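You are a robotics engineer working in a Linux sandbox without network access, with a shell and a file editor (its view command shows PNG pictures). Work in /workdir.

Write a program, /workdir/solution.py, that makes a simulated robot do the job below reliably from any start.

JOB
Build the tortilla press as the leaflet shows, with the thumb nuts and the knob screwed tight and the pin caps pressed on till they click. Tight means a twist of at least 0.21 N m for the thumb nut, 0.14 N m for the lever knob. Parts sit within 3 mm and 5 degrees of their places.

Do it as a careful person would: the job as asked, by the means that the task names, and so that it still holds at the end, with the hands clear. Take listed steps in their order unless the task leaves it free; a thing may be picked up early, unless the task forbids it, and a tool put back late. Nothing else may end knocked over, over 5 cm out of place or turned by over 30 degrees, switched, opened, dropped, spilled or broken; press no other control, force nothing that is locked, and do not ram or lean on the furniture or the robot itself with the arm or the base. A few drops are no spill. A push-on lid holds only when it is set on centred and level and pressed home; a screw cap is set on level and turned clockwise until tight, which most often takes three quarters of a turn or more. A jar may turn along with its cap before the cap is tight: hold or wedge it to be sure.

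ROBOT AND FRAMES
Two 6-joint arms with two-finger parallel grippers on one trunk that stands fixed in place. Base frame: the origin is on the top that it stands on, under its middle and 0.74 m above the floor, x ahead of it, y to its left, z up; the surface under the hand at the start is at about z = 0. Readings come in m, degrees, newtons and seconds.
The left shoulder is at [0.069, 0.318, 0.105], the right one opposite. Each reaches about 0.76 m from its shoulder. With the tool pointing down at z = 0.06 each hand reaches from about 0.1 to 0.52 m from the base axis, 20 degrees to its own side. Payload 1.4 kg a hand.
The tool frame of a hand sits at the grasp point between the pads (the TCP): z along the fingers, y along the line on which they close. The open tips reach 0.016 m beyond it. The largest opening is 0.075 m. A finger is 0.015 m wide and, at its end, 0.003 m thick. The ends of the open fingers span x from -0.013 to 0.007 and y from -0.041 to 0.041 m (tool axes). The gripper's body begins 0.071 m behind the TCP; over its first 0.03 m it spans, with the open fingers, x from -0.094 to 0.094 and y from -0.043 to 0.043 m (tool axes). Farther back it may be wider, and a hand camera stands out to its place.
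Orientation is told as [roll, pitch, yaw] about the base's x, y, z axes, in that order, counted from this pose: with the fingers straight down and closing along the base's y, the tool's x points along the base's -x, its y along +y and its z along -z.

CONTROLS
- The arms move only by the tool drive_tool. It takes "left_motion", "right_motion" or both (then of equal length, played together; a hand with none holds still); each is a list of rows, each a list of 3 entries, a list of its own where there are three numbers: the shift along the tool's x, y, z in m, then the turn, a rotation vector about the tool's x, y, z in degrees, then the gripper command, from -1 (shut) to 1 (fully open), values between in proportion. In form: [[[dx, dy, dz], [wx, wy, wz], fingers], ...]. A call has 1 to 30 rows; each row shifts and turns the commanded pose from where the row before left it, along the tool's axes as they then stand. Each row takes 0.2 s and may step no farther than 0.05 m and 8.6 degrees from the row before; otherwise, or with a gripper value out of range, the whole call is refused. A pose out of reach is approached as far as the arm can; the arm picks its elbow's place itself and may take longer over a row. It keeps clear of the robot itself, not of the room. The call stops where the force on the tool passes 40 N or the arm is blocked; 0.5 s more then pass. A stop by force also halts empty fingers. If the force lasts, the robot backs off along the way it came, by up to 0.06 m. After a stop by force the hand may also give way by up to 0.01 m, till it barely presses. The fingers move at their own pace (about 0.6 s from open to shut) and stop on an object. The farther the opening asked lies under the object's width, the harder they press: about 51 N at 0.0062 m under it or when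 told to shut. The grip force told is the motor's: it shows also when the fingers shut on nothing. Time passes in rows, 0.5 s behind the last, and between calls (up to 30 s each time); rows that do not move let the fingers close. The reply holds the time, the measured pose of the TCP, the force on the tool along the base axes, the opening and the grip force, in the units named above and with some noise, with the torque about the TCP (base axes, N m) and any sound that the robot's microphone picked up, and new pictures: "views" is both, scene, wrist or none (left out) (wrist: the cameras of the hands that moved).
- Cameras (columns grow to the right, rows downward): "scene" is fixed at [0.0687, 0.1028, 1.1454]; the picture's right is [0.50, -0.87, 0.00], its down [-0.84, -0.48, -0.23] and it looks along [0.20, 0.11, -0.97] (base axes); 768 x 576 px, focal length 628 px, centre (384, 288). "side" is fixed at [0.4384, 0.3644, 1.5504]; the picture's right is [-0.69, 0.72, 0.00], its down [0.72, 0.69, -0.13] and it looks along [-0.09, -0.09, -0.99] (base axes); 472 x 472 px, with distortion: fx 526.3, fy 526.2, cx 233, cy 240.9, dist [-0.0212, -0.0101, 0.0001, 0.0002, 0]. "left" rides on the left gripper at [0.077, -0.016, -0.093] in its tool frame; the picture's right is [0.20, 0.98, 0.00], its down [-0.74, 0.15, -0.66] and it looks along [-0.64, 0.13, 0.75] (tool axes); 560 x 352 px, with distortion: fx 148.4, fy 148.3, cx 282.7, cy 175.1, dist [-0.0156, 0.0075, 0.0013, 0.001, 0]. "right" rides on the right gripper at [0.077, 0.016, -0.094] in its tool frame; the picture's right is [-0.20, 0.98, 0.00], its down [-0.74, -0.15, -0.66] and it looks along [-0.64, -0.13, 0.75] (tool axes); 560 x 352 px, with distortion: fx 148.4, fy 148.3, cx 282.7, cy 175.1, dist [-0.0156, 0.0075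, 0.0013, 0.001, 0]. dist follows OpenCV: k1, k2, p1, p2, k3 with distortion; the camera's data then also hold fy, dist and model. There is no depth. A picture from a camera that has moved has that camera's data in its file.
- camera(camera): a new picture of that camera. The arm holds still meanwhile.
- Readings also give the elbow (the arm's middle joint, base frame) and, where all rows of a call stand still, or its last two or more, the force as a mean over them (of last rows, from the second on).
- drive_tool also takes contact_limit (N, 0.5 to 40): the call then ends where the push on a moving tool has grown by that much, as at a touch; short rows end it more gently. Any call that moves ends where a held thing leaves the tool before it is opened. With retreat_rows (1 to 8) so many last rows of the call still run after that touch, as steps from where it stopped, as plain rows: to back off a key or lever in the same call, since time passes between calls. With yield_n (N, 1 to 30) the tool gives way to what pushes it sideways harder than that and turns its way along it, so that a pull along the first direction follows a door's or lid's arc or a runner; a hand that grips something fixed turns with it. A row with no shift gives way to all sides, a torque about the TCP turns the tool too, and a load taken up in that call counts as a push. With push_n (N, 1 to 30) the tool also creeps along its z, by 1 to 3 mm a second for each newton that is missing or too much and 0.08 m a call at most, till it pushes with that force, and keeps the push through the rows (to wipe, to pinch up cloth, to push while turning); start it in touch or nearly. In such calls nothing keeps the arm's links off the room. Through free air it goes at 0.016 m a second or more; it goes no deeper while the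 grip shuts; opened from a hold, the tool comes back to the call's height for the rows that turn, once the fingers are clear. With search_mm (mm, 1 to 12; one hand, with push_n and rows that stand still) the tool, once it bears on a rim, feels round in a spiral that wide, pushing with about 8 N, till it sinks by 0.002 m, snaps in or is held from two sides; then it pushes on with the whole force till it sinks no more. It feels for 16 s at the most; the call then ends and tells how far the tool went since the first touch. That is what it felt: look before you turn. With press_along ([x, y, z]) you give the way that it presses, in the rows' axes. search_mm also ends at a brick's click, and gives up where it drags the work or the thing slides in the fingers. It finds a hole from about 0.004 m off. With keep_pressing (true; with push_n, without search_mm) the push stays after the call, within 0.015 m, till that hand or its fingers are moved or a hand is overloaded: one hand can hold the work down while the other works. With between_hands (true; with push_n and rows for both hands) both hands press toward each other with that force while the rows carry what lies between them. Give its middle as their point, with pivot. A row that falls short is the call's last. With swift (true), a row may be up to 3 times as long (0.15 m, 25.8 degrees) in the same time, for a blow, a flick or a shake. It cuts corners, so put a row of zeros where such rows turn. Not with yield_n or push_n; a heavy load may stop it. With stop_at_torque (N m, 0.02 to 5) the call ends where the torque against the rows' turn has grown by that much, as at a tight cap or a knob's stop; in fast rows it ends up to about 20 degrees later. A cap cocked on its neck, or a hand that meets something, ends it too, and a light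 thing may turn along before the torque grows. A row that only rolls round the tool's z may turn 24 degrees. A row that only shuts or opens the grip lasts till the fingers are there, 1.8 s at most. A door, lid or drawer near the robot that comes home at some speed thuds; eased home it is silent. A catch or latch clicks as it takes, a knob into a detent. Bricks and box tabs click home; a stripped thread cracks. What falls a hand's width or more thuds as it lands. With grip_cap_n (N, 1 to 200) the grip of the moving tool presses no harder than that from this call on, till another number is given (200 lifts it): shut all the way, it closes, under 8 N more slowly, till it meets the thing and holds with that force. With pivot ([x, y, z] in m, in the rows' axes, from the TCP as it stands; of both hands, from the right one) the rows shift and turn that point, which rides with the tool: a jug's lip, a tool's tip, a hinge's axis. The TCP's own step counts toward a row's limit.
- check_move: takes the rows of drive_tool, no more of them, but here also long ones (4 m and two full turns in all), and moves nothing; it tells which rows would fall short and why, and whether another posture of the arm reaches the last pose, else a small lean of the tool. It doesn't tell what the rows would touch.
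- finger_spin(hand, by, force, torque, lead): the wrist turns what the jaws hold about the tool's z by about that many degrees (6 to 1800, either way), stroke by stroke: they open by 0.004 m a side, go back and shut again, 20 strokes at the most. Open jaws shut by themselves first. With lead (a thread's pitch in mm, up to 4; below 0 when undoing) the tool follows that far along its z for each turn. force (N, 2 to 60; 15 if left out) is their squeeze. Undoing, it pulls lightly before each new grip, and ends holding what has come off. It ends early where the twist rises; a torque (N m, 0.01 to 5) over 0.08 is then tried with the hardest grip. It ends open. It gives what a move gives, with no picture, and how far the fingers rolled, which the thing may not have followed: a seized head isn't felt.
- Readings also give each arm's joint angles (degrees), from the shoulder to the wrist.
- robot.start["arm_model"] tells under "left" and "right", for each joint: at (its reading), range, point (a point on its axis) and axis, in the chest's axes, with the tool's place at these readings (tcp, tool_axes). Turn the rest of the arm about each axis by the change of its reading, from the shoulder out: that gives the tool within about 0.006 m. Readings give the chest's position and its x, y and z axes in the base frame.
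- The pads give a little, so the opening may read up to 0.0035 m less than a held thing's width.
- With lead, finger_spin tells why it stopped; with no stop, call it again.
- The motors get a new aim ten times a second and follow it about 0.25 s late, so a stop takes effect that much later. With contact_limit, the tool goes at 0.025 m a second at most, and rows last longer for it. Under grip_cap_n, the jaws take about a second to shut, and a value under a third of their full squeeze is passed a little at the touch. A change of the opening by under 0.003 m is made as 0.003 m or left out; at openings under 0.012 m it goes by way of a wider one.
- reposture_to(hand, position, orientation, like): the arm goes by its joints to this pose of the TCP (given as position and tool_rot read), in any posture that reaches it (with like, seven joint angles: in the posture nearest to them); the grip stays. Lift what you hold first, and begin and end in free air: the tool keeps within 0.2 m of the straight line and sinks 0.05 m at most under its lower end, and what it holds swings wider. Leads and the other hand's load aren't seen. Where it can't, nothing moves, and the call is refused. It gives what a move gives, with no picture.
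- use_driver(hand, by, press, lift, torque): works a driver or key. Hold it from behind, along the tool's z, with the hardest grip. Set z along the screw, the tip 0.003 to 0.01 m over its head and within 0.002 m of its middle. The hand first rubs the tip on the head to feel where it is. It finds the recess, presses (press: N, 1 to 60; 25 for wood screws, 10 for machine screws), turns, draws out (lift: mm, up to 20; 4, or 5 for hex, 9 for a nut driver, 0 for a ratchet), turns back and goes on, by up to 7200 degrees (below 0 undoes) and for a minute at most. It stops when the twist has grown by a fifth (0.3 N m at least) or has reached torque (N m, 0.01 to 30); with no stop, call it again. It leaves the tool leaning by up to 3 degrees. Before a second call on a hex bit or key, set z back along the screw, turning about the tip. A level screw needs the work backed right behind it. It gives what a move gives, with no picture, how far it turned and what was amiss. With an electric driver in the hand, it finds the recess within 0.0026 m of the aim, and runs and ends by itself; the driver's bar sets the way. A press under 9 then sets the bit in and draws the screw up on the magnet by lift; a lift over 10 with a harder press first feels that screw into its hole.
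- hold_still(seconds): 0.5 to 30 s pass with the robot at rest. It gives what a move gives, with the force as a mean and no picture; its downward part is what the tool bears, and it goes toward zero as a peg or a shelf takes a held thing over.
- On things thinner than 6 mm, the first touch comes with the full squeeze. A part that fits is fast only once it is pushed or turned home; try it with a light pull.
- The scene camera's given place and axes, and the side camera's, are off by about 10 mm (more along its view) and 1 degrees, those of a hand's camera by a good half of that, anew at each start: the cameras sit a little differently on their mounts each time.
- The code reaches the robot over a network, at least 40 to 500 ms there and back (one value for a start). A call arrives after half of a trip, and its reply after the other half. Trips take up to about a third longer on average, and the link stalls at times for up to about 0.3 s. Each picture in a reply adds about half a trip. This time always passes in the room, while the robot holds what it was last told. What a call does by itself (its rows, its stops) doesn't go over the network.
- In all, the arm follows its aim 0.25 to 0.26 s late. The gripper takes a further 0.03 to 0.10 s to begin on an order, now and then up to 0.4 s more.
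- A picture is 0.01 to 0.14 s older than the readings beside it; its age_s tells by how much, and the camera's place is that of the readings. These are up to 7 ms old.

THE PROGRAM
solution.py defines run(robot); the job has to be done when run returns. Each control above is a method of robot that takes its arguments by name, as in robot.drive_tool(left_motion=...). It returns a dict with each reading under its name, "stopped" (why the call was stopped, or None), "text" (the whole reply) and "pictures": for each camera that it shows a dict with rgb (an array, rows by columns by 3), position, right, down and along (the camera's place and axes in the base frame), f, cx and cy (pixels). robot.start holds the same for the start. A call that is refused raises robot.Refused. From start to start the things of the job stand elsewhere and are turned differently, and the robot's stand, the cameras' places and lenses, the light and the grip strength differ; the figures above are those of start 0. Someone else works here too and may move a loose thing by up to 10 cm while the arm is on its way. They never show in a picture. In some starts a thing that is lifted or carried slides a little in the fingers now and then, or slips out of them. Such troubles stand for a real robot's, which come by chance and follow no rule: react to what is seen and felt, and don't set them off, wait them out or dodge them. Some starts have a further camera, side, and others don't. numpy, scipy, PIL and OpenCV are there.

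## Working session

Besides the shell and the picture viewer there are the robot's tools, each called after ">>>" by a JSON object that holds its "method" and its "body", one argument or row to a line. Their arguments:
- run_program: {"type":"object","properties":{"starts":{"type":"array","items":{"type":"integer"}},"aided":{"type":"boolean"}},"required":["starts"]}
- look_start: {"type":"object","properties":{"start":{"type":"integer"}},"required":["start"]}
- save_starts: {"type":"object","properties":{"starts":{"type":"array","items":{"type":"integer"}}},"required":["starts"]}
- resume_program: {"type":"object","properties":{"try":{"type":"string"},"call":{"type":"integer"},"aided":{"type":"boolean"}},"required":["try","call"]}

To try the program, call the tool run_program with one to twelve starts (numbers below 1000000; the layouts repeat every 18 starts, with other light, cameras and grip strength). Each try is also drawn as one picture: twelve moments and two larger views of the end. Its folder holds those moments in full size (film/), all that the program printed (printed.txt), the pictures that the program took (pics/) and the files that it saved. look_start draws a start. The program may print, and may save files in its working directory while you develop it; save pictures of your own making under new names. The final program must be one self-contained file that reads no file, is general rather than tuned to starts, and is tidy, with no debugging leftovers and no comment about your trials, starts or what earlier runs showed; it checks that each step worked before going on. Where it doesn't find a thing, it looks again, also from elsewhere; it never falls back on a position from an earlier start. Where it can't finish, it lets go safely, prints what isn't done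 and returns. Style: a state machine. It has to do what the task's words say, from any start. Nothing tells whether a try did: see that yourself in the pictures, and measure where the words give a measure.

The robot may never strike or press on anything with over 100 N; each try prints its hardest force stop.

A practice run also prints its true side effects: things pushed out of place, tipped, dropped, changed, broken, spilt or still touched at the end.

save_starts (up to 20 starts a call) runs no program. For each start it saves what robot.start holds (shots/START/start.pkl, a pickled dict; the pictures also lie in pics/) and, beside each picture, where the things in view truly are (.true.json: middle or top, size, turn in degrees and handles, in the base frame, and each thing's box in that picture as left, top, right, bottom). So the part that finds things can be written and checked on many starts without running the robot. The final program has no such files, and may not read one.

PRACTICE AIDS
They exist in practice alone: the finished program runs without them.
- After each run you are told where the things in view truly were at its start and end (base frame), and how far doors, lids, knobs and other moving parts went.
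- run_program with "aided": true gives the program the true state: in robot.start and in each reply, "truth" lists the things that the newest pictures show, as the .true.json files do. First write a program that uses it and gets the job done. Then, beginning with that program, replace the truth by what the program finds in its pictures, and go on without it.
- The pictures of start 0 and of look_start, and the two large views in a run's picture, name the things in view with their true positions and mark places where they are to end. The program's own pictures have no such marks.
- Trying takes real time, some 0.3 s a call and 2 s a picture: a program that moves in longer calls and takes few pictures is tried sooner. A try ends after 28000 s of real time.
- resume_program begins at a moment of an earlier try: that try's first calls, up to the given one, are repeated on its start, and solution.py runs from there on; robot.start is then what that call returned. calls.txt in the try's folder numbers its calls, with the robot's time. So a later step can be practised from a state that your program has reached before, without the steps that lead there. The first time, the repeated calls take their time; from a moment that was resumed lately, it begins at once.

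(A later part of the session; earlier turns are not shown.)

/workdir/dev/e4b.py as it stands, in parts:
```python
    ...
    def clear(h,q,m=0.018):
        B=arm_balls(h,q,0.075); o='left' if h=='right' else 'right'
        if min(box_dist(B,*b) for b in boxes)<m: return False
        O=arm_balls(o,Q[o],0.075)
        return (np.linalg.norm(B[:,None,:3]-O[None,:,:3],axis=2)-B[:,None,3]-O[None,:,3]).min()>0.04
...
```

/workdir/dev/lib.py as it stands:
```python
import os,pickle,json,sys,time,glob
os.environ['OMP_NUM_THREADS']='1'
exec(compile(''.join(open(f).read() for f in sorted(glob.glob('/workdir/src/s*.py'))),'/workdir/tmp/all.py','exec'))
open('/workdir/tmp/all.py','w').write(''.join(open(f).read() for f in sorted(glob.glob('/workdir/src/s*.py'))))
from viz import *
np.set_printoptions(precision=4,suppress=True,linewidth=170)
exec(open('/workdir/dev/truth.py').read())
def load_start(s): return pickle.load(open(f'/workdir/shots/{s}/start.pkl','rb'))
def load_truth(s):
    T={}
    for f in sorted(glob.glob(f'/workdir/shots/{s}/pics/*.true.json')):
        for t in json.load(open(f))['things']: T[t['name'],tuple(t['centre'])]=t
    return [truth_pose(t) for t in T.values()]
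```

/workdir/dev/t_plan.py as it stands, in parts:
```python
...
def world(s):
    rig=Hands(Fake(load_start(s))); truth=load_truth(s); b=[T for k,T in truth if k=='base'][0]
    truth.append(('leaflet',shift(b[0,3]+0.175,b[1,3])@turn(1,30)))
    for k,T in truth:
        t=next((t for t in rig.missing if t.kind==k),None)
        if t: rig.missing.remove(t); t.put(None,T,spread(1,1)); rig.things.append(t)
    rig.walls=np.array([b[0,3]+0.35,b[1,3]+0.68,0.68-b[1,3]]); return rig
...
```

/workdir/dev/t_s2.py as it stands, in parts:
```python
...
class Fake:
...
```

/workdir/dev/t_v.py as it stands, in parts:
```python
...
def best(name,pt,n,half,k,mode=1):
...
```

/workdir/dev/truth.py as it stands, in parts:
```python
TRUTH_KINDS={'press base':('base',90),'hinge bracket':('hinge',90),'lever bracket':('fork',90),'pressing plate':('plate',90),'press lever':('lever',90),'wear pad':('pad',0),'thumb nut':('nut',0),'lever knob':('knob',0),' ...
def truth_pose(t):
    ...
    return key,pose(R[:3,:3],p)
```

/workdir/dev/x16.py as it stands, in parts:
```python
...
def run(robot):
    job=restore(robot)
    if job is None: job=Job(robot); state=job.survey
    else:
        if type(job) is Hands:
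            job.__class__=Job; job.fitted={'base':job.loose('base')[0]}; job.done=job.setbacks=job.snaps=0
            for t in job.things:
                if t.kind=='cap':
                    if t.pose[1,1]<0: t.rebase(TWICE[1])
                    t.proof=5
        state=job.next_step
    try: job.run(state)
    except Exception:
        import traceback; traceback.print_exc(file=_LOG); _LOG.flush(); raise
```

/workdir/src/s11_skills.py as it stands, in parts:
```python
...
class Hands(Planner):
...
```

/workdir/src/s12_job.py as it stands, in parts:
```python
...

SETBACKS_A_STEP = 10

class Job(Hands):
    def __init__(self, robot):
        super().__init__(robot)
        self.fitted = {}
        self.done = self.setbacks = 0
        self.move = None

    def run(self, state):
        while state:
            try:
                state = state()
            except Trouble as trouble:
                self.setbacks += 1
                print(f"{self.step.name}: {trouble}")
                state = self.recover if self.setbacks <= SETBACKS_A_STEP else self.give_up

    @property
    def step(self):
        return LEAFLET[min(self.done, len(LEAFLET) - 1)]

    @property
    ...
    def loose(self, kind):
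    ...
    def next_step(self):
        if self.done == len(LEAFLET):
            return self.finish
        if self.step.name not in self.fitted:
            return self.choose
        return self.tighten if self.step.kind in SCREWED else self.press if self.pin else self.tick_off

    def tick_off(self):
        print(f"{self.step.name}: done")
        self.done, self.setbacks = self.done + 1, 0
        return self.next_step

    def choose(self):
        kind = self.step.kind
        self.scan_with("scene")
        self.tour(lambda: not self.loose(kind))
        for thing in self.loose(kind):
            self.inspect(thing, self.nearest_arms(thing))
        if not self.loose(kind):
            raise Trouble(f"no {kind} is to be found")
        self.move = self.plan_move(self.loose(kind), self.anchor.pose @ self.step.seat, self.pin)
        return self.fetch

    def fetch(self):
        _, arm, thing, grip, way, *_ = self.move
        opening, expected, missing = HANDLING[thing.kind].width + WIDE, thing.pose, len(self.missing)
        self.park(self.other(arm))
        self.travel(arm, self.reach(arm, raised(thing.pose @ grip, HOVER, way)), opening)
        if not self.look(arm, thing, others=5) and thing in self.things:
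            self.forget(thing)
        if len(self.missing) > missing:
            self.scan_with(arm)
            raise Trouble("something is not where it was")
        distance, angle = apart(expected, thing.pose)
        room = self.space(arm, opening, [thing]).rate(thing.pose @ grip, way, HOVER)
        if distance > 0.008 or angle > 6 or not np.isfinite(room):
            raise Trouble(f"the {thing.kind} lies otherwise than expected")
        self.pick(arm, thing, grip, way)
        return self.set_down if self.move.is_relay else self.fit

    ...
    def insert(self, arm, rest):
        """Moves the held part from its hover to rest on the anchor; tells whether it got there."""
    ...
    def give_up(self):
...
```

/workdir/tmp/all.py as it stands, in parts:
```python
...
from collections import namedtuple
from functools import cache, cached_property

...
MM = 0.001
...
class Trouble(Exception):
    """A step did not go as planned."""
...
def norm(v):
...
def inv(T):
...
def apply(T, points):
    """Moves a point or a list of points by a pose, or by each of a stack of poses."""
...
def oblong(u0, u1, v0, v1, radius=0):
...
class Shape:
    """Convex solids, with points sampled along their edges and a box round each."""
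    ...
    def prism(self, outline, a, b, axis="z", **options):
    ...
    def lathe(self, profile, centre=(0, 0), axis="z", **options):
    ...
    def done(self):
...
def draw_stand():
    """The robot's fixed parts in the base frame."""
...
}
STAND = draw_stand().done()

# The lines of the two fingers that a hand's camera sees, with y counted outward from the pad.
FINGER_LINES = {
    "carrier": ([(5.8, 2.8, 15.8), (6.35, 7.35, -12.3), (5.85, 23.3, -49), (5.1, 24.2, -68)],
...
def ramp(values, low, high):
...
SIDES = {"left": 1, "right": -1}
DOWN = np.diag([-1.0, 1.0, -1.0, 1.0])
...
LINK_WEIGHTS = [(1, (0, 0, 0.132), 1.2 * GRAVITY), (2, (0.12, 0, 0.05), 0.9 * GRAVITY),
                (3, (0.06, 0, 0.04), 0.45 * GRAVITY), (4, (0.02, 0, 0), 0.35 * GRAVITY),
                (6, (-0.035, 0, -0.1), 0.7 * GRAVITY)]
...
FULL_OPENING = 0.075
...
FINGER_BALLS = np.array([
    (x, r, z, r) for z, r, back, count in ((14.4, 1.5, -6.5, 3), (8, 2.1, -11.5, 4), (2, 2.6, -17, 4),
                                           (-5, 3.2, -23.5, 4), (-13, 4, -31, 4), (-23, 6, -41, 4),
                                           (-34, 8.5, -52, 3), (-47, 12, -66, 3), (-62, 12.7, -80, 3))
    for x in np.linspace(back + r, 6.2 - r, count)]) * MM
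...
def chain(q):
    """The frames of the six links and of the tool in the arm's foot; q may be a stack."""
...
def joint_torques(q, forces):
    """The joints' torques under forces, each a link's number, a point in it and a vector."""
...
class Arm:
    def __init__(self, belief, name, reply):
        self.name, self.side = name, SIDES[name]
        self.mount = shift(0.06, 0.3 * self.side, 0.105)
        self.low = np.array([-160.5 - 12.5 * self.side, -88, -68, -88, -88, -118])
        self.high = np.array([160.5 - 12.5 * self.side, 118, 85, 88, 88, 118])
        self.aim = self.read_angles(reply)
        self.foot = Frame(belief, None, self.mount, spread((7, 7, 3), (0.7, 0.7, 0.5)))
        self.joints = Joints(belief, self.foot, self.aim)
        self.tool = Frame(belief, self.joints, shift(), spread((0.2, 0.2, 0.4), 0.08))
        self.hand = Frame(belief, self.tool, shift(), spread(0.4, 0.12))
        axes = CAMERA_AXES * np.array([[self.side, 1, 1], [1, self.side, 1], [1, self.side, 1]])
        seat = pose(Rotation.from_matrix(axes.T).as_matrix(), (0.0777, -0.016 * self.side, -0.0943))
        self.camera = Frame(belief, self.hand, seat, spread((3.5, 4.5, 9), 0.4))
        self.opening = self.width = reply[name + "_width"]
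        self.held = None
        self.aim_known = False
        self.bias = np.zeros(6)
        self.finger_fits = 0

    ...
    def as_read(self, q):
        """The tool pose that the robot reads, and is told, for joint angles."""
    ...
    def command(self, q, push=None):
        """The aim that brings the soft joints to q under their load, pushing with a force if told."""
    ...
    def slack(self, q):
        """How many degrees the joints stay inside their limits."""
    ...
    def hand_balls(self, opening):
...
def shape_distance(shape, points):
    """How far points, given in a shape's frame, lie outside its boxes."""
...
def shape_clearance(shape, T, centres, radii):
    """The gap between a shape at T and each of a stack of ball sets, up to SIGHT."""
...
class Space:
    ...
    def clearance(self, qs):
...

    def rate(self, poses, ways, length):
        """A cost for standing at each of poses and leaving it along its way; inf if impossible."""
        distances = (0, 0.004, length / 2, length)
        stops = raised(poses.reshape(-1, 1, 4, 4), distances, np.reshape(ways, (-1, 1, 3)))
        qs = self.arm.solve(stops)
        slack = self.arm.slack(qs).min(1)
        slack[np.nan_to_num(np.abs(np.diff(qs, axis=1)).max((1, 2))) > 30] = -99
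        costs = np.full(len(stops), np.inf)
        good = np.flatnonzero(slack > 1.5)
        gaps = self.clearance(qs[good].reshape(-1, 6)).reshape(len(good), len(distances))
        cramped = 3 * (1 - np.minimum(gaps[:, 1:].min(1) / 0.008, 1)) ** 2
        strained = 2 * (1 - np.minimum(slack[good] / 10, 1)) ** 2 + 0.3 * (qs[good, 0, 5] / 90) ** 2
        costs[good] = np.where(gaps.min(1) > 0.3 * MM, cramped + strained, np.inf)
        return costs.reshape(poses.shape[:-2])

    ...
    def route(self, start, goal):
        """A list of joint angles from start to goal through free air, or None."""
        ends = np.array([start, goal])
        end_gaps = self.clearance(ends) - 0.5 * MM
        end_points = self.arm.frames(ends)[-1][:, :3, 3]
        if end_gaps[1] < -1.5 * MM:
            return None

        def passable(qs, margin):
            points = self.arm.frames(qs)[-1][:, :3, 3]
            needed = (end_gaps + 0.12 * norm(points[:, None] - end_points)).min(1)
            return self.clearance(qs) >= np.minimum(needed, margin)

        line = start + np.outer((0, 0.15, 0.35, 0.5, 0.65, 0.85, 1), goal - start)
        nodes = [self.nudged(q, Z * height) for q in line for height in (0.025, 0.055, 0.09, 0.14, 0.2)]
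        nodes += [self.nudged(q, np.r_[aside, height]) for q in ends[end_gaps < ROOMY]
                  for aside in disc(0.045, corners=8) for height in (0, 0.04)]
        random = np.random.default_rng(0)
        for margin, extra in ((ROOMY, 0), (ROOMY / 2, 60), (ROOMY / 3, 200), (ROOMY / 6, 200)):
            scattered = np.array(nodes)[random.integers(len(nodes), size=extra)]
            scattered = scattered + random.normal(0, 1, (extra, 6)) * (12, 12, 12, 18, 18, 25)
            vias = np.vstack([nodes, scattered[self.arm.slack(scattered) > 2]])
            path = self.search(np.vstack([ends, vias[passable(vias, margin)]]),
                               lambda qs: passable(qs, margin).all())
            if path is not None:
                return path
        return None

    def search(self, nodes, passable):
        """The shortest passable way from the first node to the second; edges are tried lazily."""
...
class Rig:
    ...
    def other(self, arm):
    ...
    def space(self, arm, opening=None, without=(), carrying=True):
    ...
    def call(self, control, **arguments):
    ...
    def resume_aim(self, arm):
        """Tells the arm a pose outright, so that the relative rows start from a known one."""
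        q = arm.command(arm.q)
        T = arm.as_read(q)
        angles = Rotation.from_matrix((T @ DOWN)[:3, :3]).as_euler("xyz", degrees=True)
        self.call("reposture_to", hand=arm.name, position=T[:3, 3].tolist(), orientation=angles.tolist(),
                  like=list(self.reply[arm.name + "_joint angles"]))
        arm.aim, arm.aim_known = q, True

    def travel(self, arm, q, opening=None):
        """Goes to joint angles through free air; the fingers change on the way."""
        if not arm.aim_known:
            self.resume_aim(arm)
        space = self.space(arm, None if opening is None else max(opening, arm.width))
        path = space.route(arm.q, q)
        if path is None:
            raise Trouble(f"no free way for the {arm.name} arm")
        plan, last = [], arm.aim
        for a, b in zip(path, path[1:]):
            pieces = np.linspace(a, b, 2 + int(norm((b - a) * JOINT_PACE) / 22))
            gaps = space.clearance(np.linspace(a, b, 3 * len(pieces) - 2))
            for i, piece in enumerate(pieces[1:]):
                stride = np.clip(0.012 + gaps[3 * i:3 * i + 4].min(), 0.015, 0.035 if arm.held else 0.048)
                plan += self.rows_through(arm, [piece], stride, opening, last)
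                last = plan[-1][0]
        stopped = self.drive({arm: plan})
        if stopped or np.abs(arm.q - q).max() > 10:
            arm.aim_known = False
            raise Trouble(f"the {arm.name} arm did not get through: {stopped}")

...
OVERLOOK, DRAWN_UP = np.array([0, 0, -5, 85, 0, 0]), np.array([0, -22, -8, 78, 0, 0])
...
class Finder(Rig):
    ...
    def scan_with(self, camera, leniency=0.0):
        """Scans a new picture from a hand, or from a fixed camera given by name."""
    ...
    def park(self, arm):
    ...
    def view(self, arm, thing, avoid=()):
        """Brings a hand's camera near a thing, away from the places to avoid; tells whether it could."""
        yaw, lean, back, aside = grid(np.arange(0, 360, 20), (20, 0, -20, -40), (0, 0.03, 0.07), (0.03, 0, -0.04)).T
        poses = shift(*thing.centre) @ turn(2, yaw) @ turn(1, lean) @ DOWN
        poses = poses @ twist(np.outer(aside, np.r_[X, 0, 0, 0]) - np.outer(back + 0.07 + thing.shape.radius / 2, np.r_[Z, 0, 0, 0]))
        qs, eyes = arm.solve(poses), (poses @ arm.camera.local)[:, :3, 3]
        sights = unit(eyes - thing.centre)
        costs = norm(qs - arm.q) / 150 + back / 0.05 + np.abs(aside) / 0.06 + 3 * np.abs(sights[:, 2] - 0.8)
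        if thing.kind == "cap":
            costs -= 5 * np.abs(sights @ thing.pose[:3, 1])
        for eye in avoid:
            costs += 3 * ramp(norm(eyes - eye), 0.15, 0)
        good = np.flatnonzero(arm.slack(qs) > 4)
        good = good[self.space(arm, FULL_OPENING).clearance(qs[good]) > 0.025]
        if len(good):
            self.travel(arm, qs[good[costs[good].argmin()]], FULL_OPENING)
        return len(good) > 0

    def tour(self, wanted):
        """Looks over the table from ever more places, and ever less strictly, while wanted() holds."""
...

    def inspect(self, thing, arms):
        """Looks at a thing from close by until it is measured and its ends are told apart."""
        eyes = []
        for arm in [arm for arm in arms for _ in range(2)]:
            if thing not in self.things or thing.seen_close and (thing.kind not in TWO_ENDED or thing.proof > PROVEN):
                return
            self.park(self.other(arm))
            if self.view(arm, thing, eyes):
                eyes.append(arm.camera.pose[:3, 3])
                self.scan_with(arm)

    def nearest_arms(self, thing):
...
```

>>> {"method": "run_program", "body": {
  "starts": [4,13],
  "aided": true
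}}

```text
start 4: the program ran to its end; ended at 46 s after 224 calls; force stops 0; side effects: none; picture: runs/032_start4/film.png
truly, at the start (base frame, m): press base middle [0.365, 0.055, 0.021], turned -90.0 degrees; hinge bracket middle [0.225, 0.415, 0.025], turned 111.0 degrees; lever bracket middle [0.156, -0.19, 0.046], turned -176.0 degrees; pressing plate middle [0.489, 0.477, 0.031], turned 1.0 degrees; pivot pin middle [0.428, 0.251, 0.011], turned 21.0 degrees; wear pad middle [0.372, -0.251, 0.009], turned -128.0 degrees; press lever middle [0.372, -0.432, 0.017], turned 69.0 degrees; pivot pin middle [0.487, 0.238, 0.011], turned 21.0 degrees; thumb nut middle [0.113, 0.098, 0.008], turned 131.0 degrees; thumb nut middle [0.399, -0.151, 0.008], turned -117.0 degrees; thumb nut middle [0.2, -0.133, 0.008], turned -106.0 degrees; thumb nut middle [0.516, -0.252, 0.008], turned 173.0 degrees; pin cap middle [0.231, -0.089, 0.011], turned -30.0 degrees; pin cap middle [0.306, -0.087, 0.011], turned -23.0 degrees; lever knob middle [0.458, -0.12, 0.017], turned 1.0 degrees; pin rest middle [0.455, 0.234, 0.007], turned -103.0 degrees
truly, at the end (base frame, m): press base middle [0.365, 0.055, 0.021], turned -90.0 degrees; hinge bracket middle [0.225, 0.415, 0.025], turned 111.0 degrees; lever bracket middle [0.156, -0.19, 0.046], turned -176.0 degrees; pressing plate middle [0.489, 0.477, 0.031], turned 1.0 degrees; pivot pin middle [0.428, 0.251, 0.011], turned 21.0 degrees; wear pad middle [0.372, -0.251, 0.009], turned -128.0 degrees; press lever middle [0.372, -0.432, 0.017], turned 69.0 degrees; pivot pin middle [0.487, 0.238, 0.011], turned 21.0 degrees; thumb nut middle [0.113, 0.098, 0.008], turned 131.0 degrees; thumb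 nut middle [0.399, -0.151, 0.008], turned -117.0 degrees; thumb nut middle [0.2, -0.133, 0.008], turned -106.0 degrees; thumb nut middle [0.516, -0.252, 0.008], turned 173.0 degrees; pin cap middle [0.231, -0.089, 0.011], turned -30.0 degrees; pin cap middle [0.306, -0.087, 0.011], turned -23.0 degrees; lever knob middle [0.458, -0.12, 0.017], turned 1.0 degrees; pin rest middle [0.455, 0.234, 0.007], turned -103.0 degrees
left hand would fall short: row 19, 20, 21, 22, 23, 24, 25, 26, 27, 28, 29, 30 (row 19: the arm would meet the robot's body; short by 0.004 m and 0.0 degrees; no clear posture reaches the last pose from here)
left hand would fall short: row 12, 13, 14, 15, 16, 17, 18, 19, 20, 21, 22, 23, 24, 25, 26, 27, 28, 29, 30 (row 12: the arm would meet the robot's body; short by 0.003 m and 0.0 degrees; no clear posture reaches the last pose from here)
left hand would fall short: row 14, 15, 16, 17, 18, 19, 20, 21, 22, 23, 24, 25, 26, 27, 28, 29, 30 (row 14: the arm would meet the robot's body; short by 0.003 m and 0.0 degrees; no clear posture reaches the last pose from here; it does with the tool turned by [-11.0, 13.0, -25.0] degrees about the base axes)
left hand would fall short: row 13, 14, 15, 16, 17, 18, 19, 20, 21, 22, 23, 24, 25, 26, 27, 28, 29, 30 (row 13: the arm would meet the robot's body; short by 0.005 m and 0.0 degrees; no clear posture reaches the last pose from here)
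every row is in reach

start 13: the program ran to its end; ended at 62 s after 224 calls; force stops 0; side effects: none; picture: runs/032_start13/film.png
truly, at the start (base frame, m): press base middle [0.311, 0.042, 0.021], turned -84.0 degrees; hinge bracket middle [0.194, 0.382, 0.025], turned -180.0 degrees; lever bracket middle [0.233, -0.162, 0.046], turned -6.0 degrees; pressing plate middle [0.459, 0.417, 0.031], turned -88.0 degrees; pivot pin middle [0.376, 0.227, 0.011], turned 50.0 degrees; wear pad middle [0.299, -0.251, 0.009], turned 5.0 degrees; press lever middle [0.261, -0.462, 0.017], turned 143.0 degrees; pivot pin middle [0.433, 0.244, 0.011], turned 50.0 degrees; thumb nut middle [0.205, 0.195, 0.008], turned 153.0 degrees; thumb nut middle [0.509, 0.155, 0.008], turned 55.0 degrees; thumb nut middle [0.118, -0.195, 0.008], turned -166.0 degrees; thumb nut middle [0.407, -0.22, 0.008], turned -107.0 degrees; pin cap middle [0.261, -0.109, 0.011], turned -24.0 degrees; pin cap middle [0.374, -0.132, 0.011], turned -42.0 degrees; lever knob middle [0.474, -0.286, 0.017], turned 180.0 degrees; pin rest middle [0.408, 0.225, 0.007], turned -73.0 degrees
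truly, at the end (base frame, m): press base middle [0.311, 0.042, 0.021], turned -84.0 degrees; hinge bracket middle [0.194, 0.382, 0.025], turned -180.0 degrees; lever bracket middle [0.233, -0.162, 0.046], turned -6.0 degrees; pressing plate middle [0.459, 0.417, 0.031], turned -88.0 degrees; pivot pin middle [0.376, 0.227, 0.011], turned 50.0 degrees; wear pad middle [0.299, -0.251, 0.009], turned 5.0 degrees; press lever middle [0.261, -0.462, 0.017], turned 143.0 degrees; pivot pin middle [0.433, 0.244, 0.011], turned 50.0 degrees; thumb nut middle [0.205, 0.195, 0.008], turned 153.0 degrees; thumb nut middle [0.509, 0.155, 0.008], turned 55.0 degrees; thumb nut middle [0.118, -0.195, 0.008], turned -166.0 degrees; thumb nut middle [0.407, -0.22, 0.008], turned -107.0 degrees; pin cap middle [0.261, -0.109, 0.011], turned -24.0 degrees; pin cap middle [0.374, -0.132, 0.011], turned -42.0 degrees; lever knob middle [0.474, -0.286, 0.017], turned 180.0 degrees
right hand would fall short: row 26, 27, 28, 29, 30 (row 26: the arm would meet the robot's body; short by 0.005 m and 0.0 degrees; no clear posture reaches the last pose from here; it does with the tool turned by [-24.0, -4.0, -17.0] degrees about the base axes)
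right hand would fall short: row 27, 28, 29, 30 (row 27: the arm would meet the robot's body; short by 0.005 m and 0.0 degrees; no clear posture reaches the last pose from here)
right hand would fall short: row 29, 30 (row 29: the arm would meet the robot's body; short by 0.005 m and 0.0 degrees; no clear posture reaches the last pose from here; it does with the tool turned by [-6.0, 13.0, -4.0] degrees about the base axes)
every row is in reach
every row is in reach
```

```bash
cd /workdir/dev; export OMP_NUM_THREADS=1; cat > t_chk.py <<'E'
from t_s2 import *
import re
rig=Hands(Fake(load_start(4))); arms={a.name:a for a in rig.arms}
D=[]
for s in (4,13):
    for name,qs,text in pickle.load(open(f'/workdir/runs/032_start{s}/chk.pkl','rb')):
        m=re.search(r'\(row (\d+): ([^;]*);',text); D.append((name,qs,int(m[1])-1 if m else None,m[2] if m else text[:30]))
if __name__=='__main__':
  from collections import Counter
  print(Counter(d[3] for d in D))
  names=['trunk','post','head','boxR','cylR','boxL','cylL']; nf=len(FINGER_BALLS)*2; groups=['finger']*nf+['palm']*24+['motor']*4+['cam']+['stalk']*3
  def gaps(name,q):
    a=arms[name]; b=a.hand_balls(0.05); c=apply(a.mount@chain(q)[-1],b[:,:3]); G=[]
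    for box in STAND.boxes:
        sh=copy.copy(STAND); sh.boxes=[box]; G.append(shape_distance(sh,c)-b[:,3])
    G=np.array(G); i,j=np.unravel_index(G.argmin(),G.shape); return G[i,j]/MM,names[i][:-1] if i>2 else names[i],groups[j]
  print(len(STAND.boxes)); R={}
  for name,qs,row,why in D:
    if row is None: g,s,b=gaps(name,qs[-1]); R.setdefault(('free',s,b),[]).append(g)
    elif 'body' in why and row>0: g,s,b=gaps(name,qs[row]); R.setdefault(('hit',s,b),[]).append(g)
  for k in sorted(R): print(k,len(R[k]),np.percentile(R[k],[0,10,50,90,100]).round())
E
python t_chk.py
```

```text
Counter({"the arm would meet the robot's body": 270, 'every row is in reach': 138, 'joint 6 at its end (1 is at the shoulder)': 16, 'joint 4 at its end (1 is at the shoulder)': 14, 'joint 4, 6 at its end (1 is at the shoulder)': 2})
7
('free', 'box', 'cam') 17 [-19. -14.  -5.   1.   5.]
('free', 'box', 'finger') 5 [-5. -4.  3.  4.  5.]
('free', 'cyl', 'cam') 1 [1. 1. 1. 1. 1.]
('free', 'post', 'cam') 21 [-39. -19.  -7.   2.   4.]
('free', 'post', 'motor') 5 [-38. -32. -22.   0.   2.]
('free', 'post', 'palm') 3 [-7. -5.  1.  4.  4.]
('free', 'trunk', 'cam') 37 [-30. -26.  -8.   3.   5.]
('free', 'trunk', 'finger') 39 [-19. -12.  -4.   3.   5.]
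('free', 'trunk', 'palm') 10 [-15.  -9.  -4.   1.   2.]
('hit', 'box', 'cam') 21 [-23. -12.  -4.   7.  15.]
('hit', 'box', 'finger') 88 [-6. -2.  8. 23. 37.]
('hit', 'box', 'palm') 7 [-20. -14.   2.  20.  24.]
('hit', 'cyl', 'cam') 51 [-3.  4. 12. 22. 46.]
('hit', 'cyl', 'finger') 44 [ 0. 17. 29. 32. 39.]
('hit', 'cyl', 'palm') 13 [ 1.  2. 22. 33. 35.]
('hit', 'post', 'cam') 4 [-35. -35. -29. -20. -18.]
('hit', 'post', 'motor') 3 [-28. -27. -23. -21. -20.]
('hit', 'post', 'stalk') 1 [-12. -12. -12. -12. -12.]
('hit', 'trunk', 'cam') 3 [-30. -26. -11.  -6.  -4.]
('hit', 'trunk', 'finger') 21 [-18. -16. -12.  -4.  17.]
('hit', 'trunk', 'motor') 5 [-23. -21.  -8.  -3.  -2.]
('hit', 'trunk', 'palm') 8 [-21. -20. -14.  -4.   1.]
```

```bash
cd /workdir/dev; export OMP_NUM_THREADS=1; cat > t_chk2.py <<'E'
from t_chk import *
from scipy.optimize import least_squares
nf=len(FINGER_BALLS)*2; grp=np.array([0]*nf+[1]*24+[2]*4+[3]+[4]*3)
C=[];lab=[]
for name,qs,row,why in D:
    a=arms[name]; b=a.hand_balls(0.05)
    def cs(q):
        c=apply(a.mount@chain(q)[-1],b[:,:3])*(1,a.side,1); return np.c_[c,b[:,3]]/MM
    if row is None: C+= [cs(qs[-1])]; lab+=[0]
    elif 'body' in why and row>0: C+=[(cs(qs[row])+cs(qs[row-1]))/2]; lab+=[1]
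C=np.array(C); lab=np.array(lab)
near=np.abs(C[:,:,1]).min(1)>110
C=C[near]; lab=lab[near]; print(len(C),lab.sum())
def box(c,mid,half,rnd=0):
    x,y,z=np.moveaxis(np.abs(c-mid)-half+(rnd,rnd,0),-1,0); flat=np.hypot(np.maximum(x,0),np.maximum(y,0))+np.minimum(np.maximum(x,y),0)-rnd
    return np.hypot(np.maximum(flat,0),np.maximum(z,0))+np.minimum(np.maximum(flat,z),0)
def G(p):
    c=C[...,:3]; m=np.r_[0,p[9:12],p[11]][grp]
    a=box(c,(p[0],300,(p[3]+p[4])/2),np.array([p[1],p[2],(p[4]-p[3])/2])); b=box(c,(p[5],300,(p[7]+p[8])/2),np.array([p[6],p[6],(p[8]-p[7])/2]),p[6])
    return np.minimum(a,b)-C[...,3]-m,a<b
def res(p):
    g=G(p)[0].min(1); return np.r_[np.where(lab==1,g,np.minimum(g,0)),0.02*(p-p0)]
p0=np.array([60,45,110,27,75,60,70,30,130,0,0,0.])
r=least_squares(res,p0,loss='soft_l1',f_scale=3); print(r.x.round()); g,w=G(r.x); j=g.argmin(1); g=g.min(1)
for k,n in enumerate('finger palm motor cam stalk'.split()):
  for isbox in (1,0):
    m=(grp[j]==k)&(w[np.arange(len(j)),j]==isbox)
    if (m&(lab==1)).any(): print(n,'box' if isbox else 'cyl',(m&(lab==1)).sum(),np.percentile(g[m&(lab==1)],[0,10,50,90,100]).round(),'free',np.sort(g[m&(lab==0)])[:4].round())
E
python t_chk2.py
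```

```text
219 201
[ 60.  45. 106.  26.  67.  66.  68.  68. 130. -33.  -9. -15.]
finger box 39 [-13.  -7.  -1.   8.  32.] free [-6. -3. -1.  1.]
finger cyl 95 [-14.  -7.   0.   6.  36.] free [-9.]
motor cyl 3 [-4. -3.  1.  3.  3.] free []
cam box 9 [-4. -3.  1.  6.  8.] free [-6.  1.  3.  3.]
cam cyl 55 [-17.  -8.   0.   8.  26.] free [-13.  -4.]
```

```bash
cd /workdir/dev; export OMP_NUM_THREADS=1; cat > t_chk3.py <<'E'
from t_chk import *
from scipy.optimize import least_squares
T=[];lab=[];side=[]
for name,qs,row,why in D:
    a=arms[name]
    if row is None: T+=[a.as_read(qs[-1])]; lab+=[0]; side+=[a.side]
    elif 'body' in why and row>0: T+=[a.as_read((qs[row]+qs[row-1])/2)]; lab+=[1]; side+=[a.side]
T=np.array(T); lab=np.array(lab); side=np.array(side); T[:,:3,3]/=MM
def box(c,mid,half,rnd=0):
    x,y,z=np.moveaxis(np.abs(c-mid)-half+(rnd,rnd,0),-1,0); flat=np.hypot(np.maximum(x,0),np.maximum(y,0))+np.minimum(np.maximum(x,y),0)-rnd
    return np.hypot(np.maximum(flat,0),np.maximum(z,0))+np.minimum(np.maximum(flat,z),0)
def G(p):
    B=p[13:].reshape(-1,4); B=np.vstack([B,B[:-1]*(1,-1,1,1)])
    c=np.einsum('nij,nkj->nki',T[:,:3,:3],B[None,:,:3]*np.stack([side*0+1,side,side*0+1],1)[:,None])+T[:,None,:3,3]; c[...,1]*=side[:,None]
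    a=box(c,(p[0],300,(p[3]+p[4])/2),np.array([p[1],p[2],(p[4]-p[3])/2])); b=box(c,(p[5],300,(p[7]+p[8])/2),np.array([p[6],p[6],(p[8]-p[7])/2]),p[6])
    t=box(c,(0,0,0),np.array([p[9],p[9],p[10]]),p[9]); u=box(c,(p[12],0,0),np.array([p[11],p[11],500]),p[11])
    return np.stack([a,b,t,u],-1)-B[:,3,None]
def res(p):
    g=G(p).min((1,2)); return np.r_[np.where(lab==1,g,np.minimum(g,0)),0.03*(p-p0)]
rnd=np.random.default_rng(0); best=None
for k in range(12):
    p0=np.r_[60,38,103,27,66,60,45,66,130,35,100,15,-8, 0,25,5,12, -15,30,-30,22, -40,35,-70,25, -44,0,-100,45, 85,-16,-102,25]+rnd.normal(0,1,33)*np.r_[[3]*13,[10]*20]
    r=least_squares(res,p0,loss='soft_l1',f_scale=2,max_nfev=60)
    if best is None or r.cost<best.cost: best=r
r=best; print(r.cost,r.x[:13].round(),r.x[13:].reshape(-1,4).round()); g=G(r.x).reshape(len(T),-1); j=g.argmin(1); g=g.min(1)
for k in np.unique(j):
    m=j==k
    if (m&(lab==1)).any(): print('ball',k//4,'box cyl trunk post'.split()[k%4],(m&(lab==1)).sum(),np.percentile(g[m&(lab==1)],[0,10,50,90,100]).round(),'free',np.sort(g[m&(lab==0)])[:4].round())
E
python t_chk3.py
```

```text
1381.147149748659 [  82.  -52.  158.  169.  -72.   61.  -73.  121.   75.  -99.   35. -120.  -35.] [[   4.   35.   14.  147.]
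 [   9.   49.  -19.  140.]
 [  -3.   55.  -57.  151.]
 [ -74.  -45.  -61.  161.]
 [  88.  -17. -112.  154.]]
ball 0 box 11 [-2. -2.  1.  6. 10.] free [-0.  2.  4.  9.]
ball 0 cyl 8 [-7. -4. -0.  5. 11.] free [-1.]
ball 0 trunk 1 [2. 2. 2. 2. 2.] free [-6. 11. 14. 15.]
ball 1 box 9 [-1. -0.  1.  3.  3.] free [-6. 15. 16.]
ball 1 cyl 12 [-7. -4. -1.  1.  2.] free []
ball 2 cyl 21 [-5. -3. -0.  3.  4.] free [4.]
ball 2 trunk 1 [1. 1. 1. 1. 1.] free []
ball 3 box 12 [-20. -10.  -3.   2.  34.] free [12. 12.]
ball 3 cyl 13 [-10.  -8.  -0.   3.   6.] free []
ball 3 trunk 12 [-4. -2. -0. 12. 16.] free [6. 8. 8. 9.]
ball 3 post 2 [-2. -2. -1.  1.  1.] free [ 7.  8. 11. 18.]
ball 4 box 8 [-6. -3.  1.  5.  5.] free [ 2.  3.  6. 12.]
ball 4 cyl 64 [-15.  -5.   0.   5.  18.] free [-9.  1.  8.  9.]
ball 4 trunk 3 [-11.  -7.   6.  10.  11.] free [-9. -3.  0.  6.]
ball 4 post 5 [-3. -2.  2.  7. 10.] free [-3. -1.  2.  8.]
ball 5 box 16 [-7. -3.  0.  4.  8.] free [18. 22.]
ball 5 cyl 3 [-0.  0.  0. 15. 18.] free []
ball 5 trunk 5 [-3. -2. -0.  7. 11.] free [-7. -1. -1.  1.]
ball 6 box 5 [-5. -4.  0.  1.  2.] free [-1.  1. 13. 18.]
ball 6 cyl 8 [-3. -1.  1.  7. 16.] free []
ball 6 trunk 1 [0. 0. 0. 0. 0.] free [10. 15. 15. 23.]
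ball 7 box 2 [-2. -2.  0.  2.  2.] free [7.]
ball 7 cyl 21 [-8. -3.  0.  6. 14.] free []
ball 7 trunk 3 [-1. -1. -1. -0. -0.] free [2. 5. 8. 9.]
ball 8 box 8 [-16.  -8.  -0.   5.   6.] free [-23.]
ball 8 cyl 10 [-2. -1.  1.  6. 11.] free []
ball 8 trunk 5 [ 0.  1.  5. 24. 31.] free [-2. 16.]
```

```bash
cd /workdir/dev; export OMP_NUM_THREADS=1; cat > t_sag.py <<'E'
from lib import *
for f in sorted(glob.glob('/workdir/runs/031_*/joints.txt')):
    rows=[l.split() for l in open(f)]
    for name in SIDES:
        A=np.array([[float(x) for x in r[1:]] for r in rows if r[0]==name]); A=A[(A[:,0]==14)&(A[:,1]==0)&(A[:,2]==1)]
        if len(A)<3: continue
        q,aim=A[:,3:9],A[:,9:15]; t=joint_torques(q,LINK_WEIGHTS); print(f[14:-11],name)
        for a,b,c in zip(q,q-aim,t): print('  ',a.round(),b.round(1),c[1:4].round(1))
E
python t_sag.py | head -60
```

```text
031_start0 left
   [-70.  49. -47.  71.  42. -70.] [-0.1 -0.5  2.1 -1.2  0.3  0.3] [11.2  5.3  0.6]
   [-70.  49. -48.  72.  42. -70.] [ 0.1 -1.1  3.2 -2.   0.   0.4] [11.1  5.3  0.6]
   [-70.  48. -41.  65.  42. -70.] [-0.  -0.8  2.  -1.3  0.1  0.5] [11.2  5.4  0.6]
   [-70.  48. -40.  64.  42. -70.] [ 0.  -0.6  2.7 -1.8  0.3  0.6] [11.2  5.4  0.6]
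   [-69.  48. -40.  65.  42. -70.] [ 0.1 -0.8  2.7 -1.9  0.1  0.6] [11.2  5.4  0.6]
   [ 41. -41.  52.  69. -13.  54.] [ 0.9  1.4 -1.   0.9 -0.9  1.5] [0.2 5.2 0.4]
031_start0 right
   [ -0. -22.  -8.  78.  -0.   0.] [-0.   0.4 -0.5 -0.3 -0.1  0.3] [1.6 4.5 1.1]
   [25. 21. -5. 77.  1.  2.] [ 0.  -0.1  0.3 -0.3  0.   0.1] [7.7 4.9 0. ]
   [25. 22. -0. 71.  1.  2.] [-0.1 -0.1  0.3 -0.2  0.  -0.1] [7.8 4.9 0. ]
031_start1 right
   [-12. -11.  38.  81.   7.  27.] [ 0.3  0.3 -0.2 -0.2 -0.3  0. ] [ 2.9  4.4 -0.4]
   [-19. -23.  41.  56. -15.  40.] [ 0.1 -0.3 -0.2  0.2  0.1  0.1] [2.3 5.4 0.5]
   [-80. -14.  31.  73.  -2.  58.] [-0.2 -0.   0.1  0.1  0.2 -0.2] [3.1 5.  0.2]
   [-80. -13.  37.  66.  -2.  58.] [-0.1 -0.1  0.2 -0.   0.2 -0.1] [3.2 5.  0.2]
   [ 59. -10.  34.  51.   7. -26.] [-0.6 -0.5 -0.1  0.3 -0.  -0.1] [4.  5.3 0.5]
   [ 60.  -9.  35.  49.   6. -25.] [-0.  -0.1 -0.  -0.  -0.2  0.2] [4.1 5.3 0.5]
   [ 60.  -7.  40.  43.   7. -26.] [ 0.1 -0.1 -0.1  0.1 -0.  -0.2] [4.2 5.1 0.5]
   [68. 24.  1. 64. -1. -6.] [-0.1  0.1 -0.6  0.5  0.1 -0.2] [8.1 4.9 0.1]
   [68. 26.  6. 58. -0. -6.] [-0.1  0.1 -0.3  0.3  0.1 -0.1] [8.2 4.8 0.1]
   [68. 26.  5. 58. -0. -6.] [-0.3 -0.1 -0.2  0.3  0.2 -0.2] [8.2 4.8 0.1]
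   [  51.  -31.   54.   59.  -17. -114.] [-1.   0.2 -0.2 -0.1  0.1 -0.9] [1.2 5.2 0.4]
   [  52.  -30.   57.   56.  -17. -112.] [-0.6  0.3 -0.4 -0.   0.2 -0.5] [1.3 5.2 0.4]
031_start4 left
   [30. -1. 31. 64.  1. 11.] [-0.2  0.1 -0.1  0.1 -0.  -0.2] [4.6 4.7 0. ]
   [30.  1. 36. 57.  1. 11.] [-0.  -0.   0.  -0.1 -0.  -0.1] [4.7 4.6 0. ]
   [ 31. -29.  52.  41.   2.  -1.] [-0.2  0.1 -1.7  1.9  0.2 -0.1] [1.8 5.6 0.8]
   [ 31. -29.  52.  41.   2.  -1.] [-0.1  0.1 -1.7  1.9  0.2 -0.1] [1.8 5.6 0.8]
   [ 31. -29.  52.  41.   2.  -1.] [ 0.   0.1 -1.7  1.9  0.2  0.1] [1.8 5.6 0.8]
   [ 31. -29.  52.  41.   2.  -1.] [ 0.1  0.1 -1.7  1.9  0.2  0.1] [1.8 5.6 0.8]
   [ 31. -29.  52.  41.   2.  -1.] [ 0.1  0.1 -1.7  1.9  0.2  0.1] [1.8 5.6 0.8]
   [ 31. -29.  52.  41.   2.  -1.] [ 0.1  0.2 -1.7  1.9  0.2  0.1] [1.8 5.6 0.8]
   [ 31. -29.  52.  41.   2.  -0.] [ 0.5  0.1 -1.8  1.9  0.   0.4] [1.8 5.6 0.8]
   [ 31. -30.  52.  41.   2.  -0.] [ 0.4  0.1 -1.7  1.9  0.2  0.3] [1.8 5.6 0.8]
   [ 31. -30.  52.  41.   2.  -0.] [ 0.7  0.1 -1.7  1.9 -0.   0.5] [1.8 5.6 0.8]
031_start6 right
   [-1. -0. 17. 61. -1. -1.] [-0.2 -0.1 -0.1  0.5 -0.1  0.1] [5.3 5.3 0.4]
   [-0. -0. 19. 59. -1. -1.] [-0.1 -0.2  0.3 -0.   0.3 -0.2] [5.3 5.3 0.4]
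   [-0.  1. 24. 53. -1. -1.] [ 0.1  0.1 -0.  -0.   0.   0.1] [5.4 5.2 0.4]
   [-0.  1. 24. 53. -1. -1.] [ 0.1  0.2 -0.2  0.1 -0.1  0.2] [5.4 5.2 0.4]
   [-0.  1. 24. 53. -1. -1.] [ 0.   0.2 -0.3 -0.   0.2 -0.1] [5.4 5.2 0.4]
   [83. 18.  8. 36.  3. -8.] [-0.1 -0.5  0.3  0.2 -0.4  0.1] [8.  5.6 0.8]
   [83. 19.  9. 35.  4. -9.] [-0.1 -0.2  0.2 -0.   0.  -0.2] [8.1 5.6 0.8]
   [83. 21. 13. 29.  4. -8.] [-0.  -0.1  0.2 -0.1 -0.   0. ] [8.2 5.4 0.8]
   [  7.  43. -27.  77.  -1.   6.] [-0.   0.6 -1.   0.4 -0.  -0.1] [10.2  4.9  0. ]
   [  7.  42. -25.  76.  -1.   6.] [-0.   0.5 -0.5  0.2 -0.1  0. ] [10.1  4.9  0. ]
   [  7.  43. -21.  71.  -1.   6.] [-0.1  0.7 -0.9  0.5 -0.  -0.1] [10.2  4.8  0. ]
   [ 65.  24.  -3.  71.  -1. -81.] [-0.1  0.1 -0.  -0.2 -0.1 -0.2] [8.1 4.9 0.1]
   [ 64.  25.  -0.  68.  -1. -81.] [-0.2  0.4 -0.2 -0.1 -0.2 -0.4] [8.2 4.9 0.1]
   [ 64.  25.  -0.  68.  -0. -81.] [-0.3  0.2 -0.3  0.1 -0.1 -0.4] [8.1 4.9 0.1]
   [ 65.  25.   1.  68.  -1. -81.] [-0.2  0.   0.5 -0.4 -0.1 -0.2] [8.1 4.9 0.1]
```

```bash
cd /workdir; cat > dev/ed.py <<'E'
def sub(f,a,b,n=1):
    f='/workdir/src/'+[x for x in __import__('os').listdir('/workdir/src') if x.startswith(f)][0] if not f.startswith('/') else f
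    s=open(f).read(); assert s.count(a)>=1,(f,a); assert n==0 or s.count(a)==1,('many',f,a); open(f,'w').write(s.replace(a,b))
E
python - <<'E'
import sys; sys.path.insert(0,'/workdir/dev')
from ed import sub
sub('s02','''STAND = draw_stand().done()
''','''STAND = draw_stand().done()
# The room round an arm's foot, in its mount, that the robot keeps its hands out of.
FOOT_ZONE = Shape(20).prism(oblong(-45, 45, -106, 106), -79, -38).lathe([(68, -38), (68, 25)], (6, 0)).done()
''')
sub('s05','''        self.held = None
''','''        self.held, self.mishaps = None, []
''')
sub('s06','''    def rate(self, poses, ways, length):''','''    def zone_gap(self, qs):
        """How far the hand, where it is read to be, keeps from the zone round the arm's foot."""
        balls = self.arm.hand_balls(self.opening)
        return shape_clearance(FOOT_ZONE, np.eye(4), apply(chain(qs)[-1], balls[:, :3]), balls[:, 3])

    def rate(self, poses, ways, length):''')
sub('s06','''        costs[good] = np.where(gaps.min(1) > 0.3 * MM, cramped + strained, np.inf)
''','''        barred = 5 * ramp(np.minimum(self.zone_gap(qs[good, 0]), self.zone_gap(qs[good, -1])), 0.012, -0.02)
        costs[good] = np.where(gaps.min(1) > 0.3 * MM, cramped + strained + barred, np.inf)
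        for mishap in self.arm.mishaps:
            errors = inv(mishap) @ stops[:, 0]
            costs += 3 * ramp(norm(errors[:, :3, 3]), 0.09, 0.04) * ramp(np.trace(errors, axis1=1, axis2=2), 3.7, 4)
''')
sub('s06','''        if end_gaps[1] < -1.5 * MM:
''','''        least_zone_gap = min(0.012, self.zone_gap(ends).min() - 0.003)
        if end_gaps[1] < -1.5 * MM:
''')
sub('s06','''            return self.clearance(qs) >= np.minimum(needed, margin)
''','''            return (self.clearance(qs) >= np.minimum(needed, margin)) & (self.zone_gap(qs) > least_zone_gap)
''')
sub('s08','''        q = arm.command(arm.q)
        T = arm.as_read(q)
        angles = Rotation.from_matrix((T @ DOWN)[:3, :3]).as_euler("xyz", degrees=True)
        self.call("reposture_to", hand=arm.name, position=T[:3, 3].tolist(), orientation=angles.tolist(),
                  like=list(self.reply[arm.name + "_joint angles"]))
        arm.aim, arm.aim_known = q, True
''','''        arm.bias = np.zeros(6)
        q = arm.command(arm.q)
        T = arm.as_read(q)
        angles = Rotation.from_matrix((T @ DOWN)[:3, :3]).as_euler("xyz", degrees=True)
        with suppress(Trouble):
            self.call("reposture_to", hand=arm.name, position=T[:3, 3].tolist(), orientation=angles.tolist(),
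                      like=list(self.reply[arm.name + "_joint angles"]))
            arm.aim, arm.aim_known = q, True
''')
sub('s01','''from functools''','''from contextlib import suppress
from functools''')
sub('s08','''        if not arm.aim_known:
            self.resume_aim(arm)
''','''        if not arm.aim_known or np.abs(arm.bias).max() > 1:
            self.resume_aim(arm)
''')
sub('s09','''        good = np.flatnonzero(arm.slack(qs) > 4)
        good = good[self.space(arm, FULL_OPENING).clearance(qs[good]) > 0.025]
''','''        good, space = np.flatnonzero(arm.slack(qs) > 4), self.space(arm, FULL_OPENING)
        good = good[np.minimum(space.clearance(qs[good]), space.zone_gap(qs[good])) > 0.025]
''')
sub('s09','''    def inspect(self, thing, arms):''','''    def seek(self, kind, wanted):
        """Looks for the missing things of a kind where they were last, then all over the table."""
        for thing in [thing for thing in self.missing if thing.kind == kind and thing.seen_close]:
            for arm in self.nearest_arms(thing):
                if wanted():
                    self.park(self.other(arm))
                    if self.view(arm, thing):
                        self.scan_with(arm)
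        if wanted():
            for arm in self.arms:
                self.park(arm)
        self.tour(wanted)

    def inspect(self, thing, arms):''')
sub('s12','''        self.scan_with("scene")
        self.tour(lambda: not self.loose(kind))
''','''        self.scan_with("scene")
        self.seek(kind, lambda: not self.loose(kind))
''')
sub('s12','''            except Trouble as trouble:
                self.setbacks += 1
                print(f"{self.step.name}: {trouble}")
                state = self.recover if self.setbacks <= SETBACKS_A_STEP else self.give_up
''','''            except Trouble as trouble:
                print(f"{self.step.name}: {trouble}")
                for arm in self.arms:
                    arm.mishaps.append(arm.hand.pose)
                self.attempts += 1
                state = self.recover
            if self.attempts > ATTEMPTS_A_STEP:
                state = self.give_up()
''')
sub('s12','SETBACKS_A_STEP = 10','ATTEMPTS_A_STEP = 20')
sub('s12','self.done = self.setbacks = 0','self.done = self.attempts = 0')
sub('s12','''        self.done, self.setbacks = self.done + 1, 0
''','''        self.done, self.attempts = self.done + 1, 0
        for arm in self.arms:
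            arm.mishaps.clear()
''')
sub('s12','''        kind = self.step.kind
        self.scan_with''','''        kind = self.step.kind
        self.attempts += 1
        self.scan_with''')
sub('s12','''            raise Trouble("something is not where it was")
''','''            return self.choose
''')
sub('s12','''            raise Trouble(f"the {thing.kind} lies otherwise than expected")
''','''            return self.choose
''')
sub('/workdir/dev/x16.py','job.setbacks','job.attempts')
E
cd dev; export OMP_NUM_THREADS=1; cat > t_z.py <<'E'
from t_plan import *
rig=world(0); sp=rig.space(rig.arms[0],0.051)
print(sp.zone_gap(np.array([(39.2,-43.2,53.5,66.4,-10.4,51.2),(40.6,-40.7,51.8,69.3,-13.3,54.1),(31.5,-30.9,54.6,37.8,0.6,0.8),(30.7,-29.5,52,41.1,2.2,-0.9),DRAWN_UP,OVERLOOK])))
E
python t_z.py; (python t_plan.py 0 2 4 6 8 10 12 14 16 > ../tmp/p0.txt & python t_plan.py 1 3 5 7 9 11 13 15 17 > ../tmp/p1.txt; wait); sort -n ../tmp/p0.txt ../tmp/p1.txt | sed 's/nut:[LR][0-9.]*[/]*(\([lr][0-9]*\)@[0-9]*)/\1/g'
```

```text
[-0.0042 -0.0058 -0.0106 -0.0098  0.04    0.04  ]
0 5s fork:~R0.5L0.1 hinge:L4.3 l132 l144 l180 l180 plate:L0.0/ pin:L0.5 cap:R6.7 pad:L0.1 lever:L1.5 pin:L0.4 cap:R3.4 knob:L0.1(l132@30)
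1 8s fork:R0.1 hinge:R0.1 r144 r144 r180 r180 plate:~L0.8R0.2 pin:R0.3 cap:R3.4 pad:R7.1 lever:~R2.1/R0.5 pin:R0.2 cap:R2.4 knob:R0.1(r144@30)
2 6s fork:L0.2 hinge:~L1.4/L0.5 l120 l156 l180 l144 plate:L0.1 pin:L0.6 cap:R5.9 pad:~R0.7L0.3 lever:L0.2 pin:L0.6 cap:R2.0 knob:~R1.1L0.4(l132@30)
3 5s fork:L0.7 hinge:L0.3 l108 l156 l180 l180 plate:~L0.7L0.1 pin:L0.7 cap:R5.2 pad:L0.2 lever:R1.8 pin:L0.8 cap:R1.7 knob:L0.4(l144@30)
4 6s fork:L0.6 hinge:L2.4 r84 l132 l180 r132 plate:L0.3 pin:L0.7 cap:R4.8 pad:R0.3 lever:~R1.3R0.8 pin:L1.2 cap:R1.9 knob:L0.4(l108@30)
5 7s fork:R0.1 hinge:L0.2 r108 l108 l180 r180 plate:~L0.7L0.4 pin:L1.2 cap:R4.1 pad:~R2.0/R0.6 lever:R0.7 pin:L0.9 cap:R2.9 knob:L0.7/(l108@30)
6 5s fork:R0.1 hinge:R0.5 r132 l84 l132 r180 plate:L1.4/ pin:L1.1 cap:R3.8 pad:R0.2 lever:~R0.8R0.4 pin:L0.9 cap:R2.2 knob:R0.4(r108@30)
7 3s fork:L0.2 hinge:L0.2 l108 l156 l180 l180 plate:L0.1 pin:L0.6 cap:R5.3 pad:L1.1 lever:R3.1 pin:L0.8 cap:R2.3 knob:L0.2/(l132@30)
8 5s fork:L0.2 hinge:L0.3 l120 l156 l180 l180 plate:~L3.0L0.1 pin:L0.4 cap:R5.7 pad:~R0.5L0.1 lever:~L4.1L0.6 pin:L0.3 cap:R4.7 knob:L0.1(l132@15)
9 3s fork:R0.7 hinge:L0.2 r84 l132 l180 l168 plate:L0.8 pin:L0.6 cap:R4.6 pad:L0.4 lever:R1.3 pin:L1.0 cap:R1.9 knob:R1.0(l132@30)
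10 3s fork:R0.2 hinge:R0.1 r132 l84 l132 r180 plate:L2.6 pin:L1.2 cap:R3.6 pad:R0.1 lever:R0.2 pin:L0.9 cap:R2.0 knob:R0.4(r108@30)
11 3s fork:L1.1 hinge:L0.2 l120 l156 l180 l168 plate:L0.5 pin:L0.5 cap:R5.3 pad:L0.2 lever:R1.7 pin:L0.6 cap:R1.7 knob:L0.2(l132@30)
12 3s fork:R0.3 hinge:L3.6 r132 l108 l132 r180 plate:L0.3 pin:L1.3 cap:R3.8 pad:R0.1 lever:R3.6 pin:R1.0/ cap:R2.3 knob:R0.8(r120@30)
13 4s fork:R0.3 hinge:L0.3 r108 l132 l180 nut:FAIL(r180@9) plate:L0.1 pin:L1.1 cap:R4.2 pad:R0.1 lever:R0.6 pin:L1.0 cap:R1.9 knob:R0.4(l132@30)
14 5s fork:L0.1 hinge:L0.3 l144 l156 l180 l180 plate:L0.0 pin:L0.4 cap:R6.2 pad:L0.1 lever:~R1.3/L0.2 pin:L0.3 cap:~L3.0R2.9 knob:L0.1(l132@30)
15 4s fork:R0.4 hinge:~L5.1/L0.3 r132 l108 l180 r180 plate:L0.4 pin:L1.1 cap:R4.0 pad:R0.2 lever:R0.3 pin:L0.9 cap:R2.5 knob:R0.4(r132@30)
16 3s fork:R0.3 hinge:R0.2 r132 l84 r120 r180 plate:L2.2 pin:L1.3 cap:R3.7 pad:R0.2 lever:R1.5 pin:R1.0/ cap:R2.2 knob:R0.4(r120@30)
17 3s fork:L0.2 hinge:L0.1 l132 l156 l180 l180 plate:L2.0/ pin:L0.4 cap:R5.7 pad:L0.1 lever:L1.5 pin:L0.3 cap:R3.2 knob:L0.4(l132@30)
```

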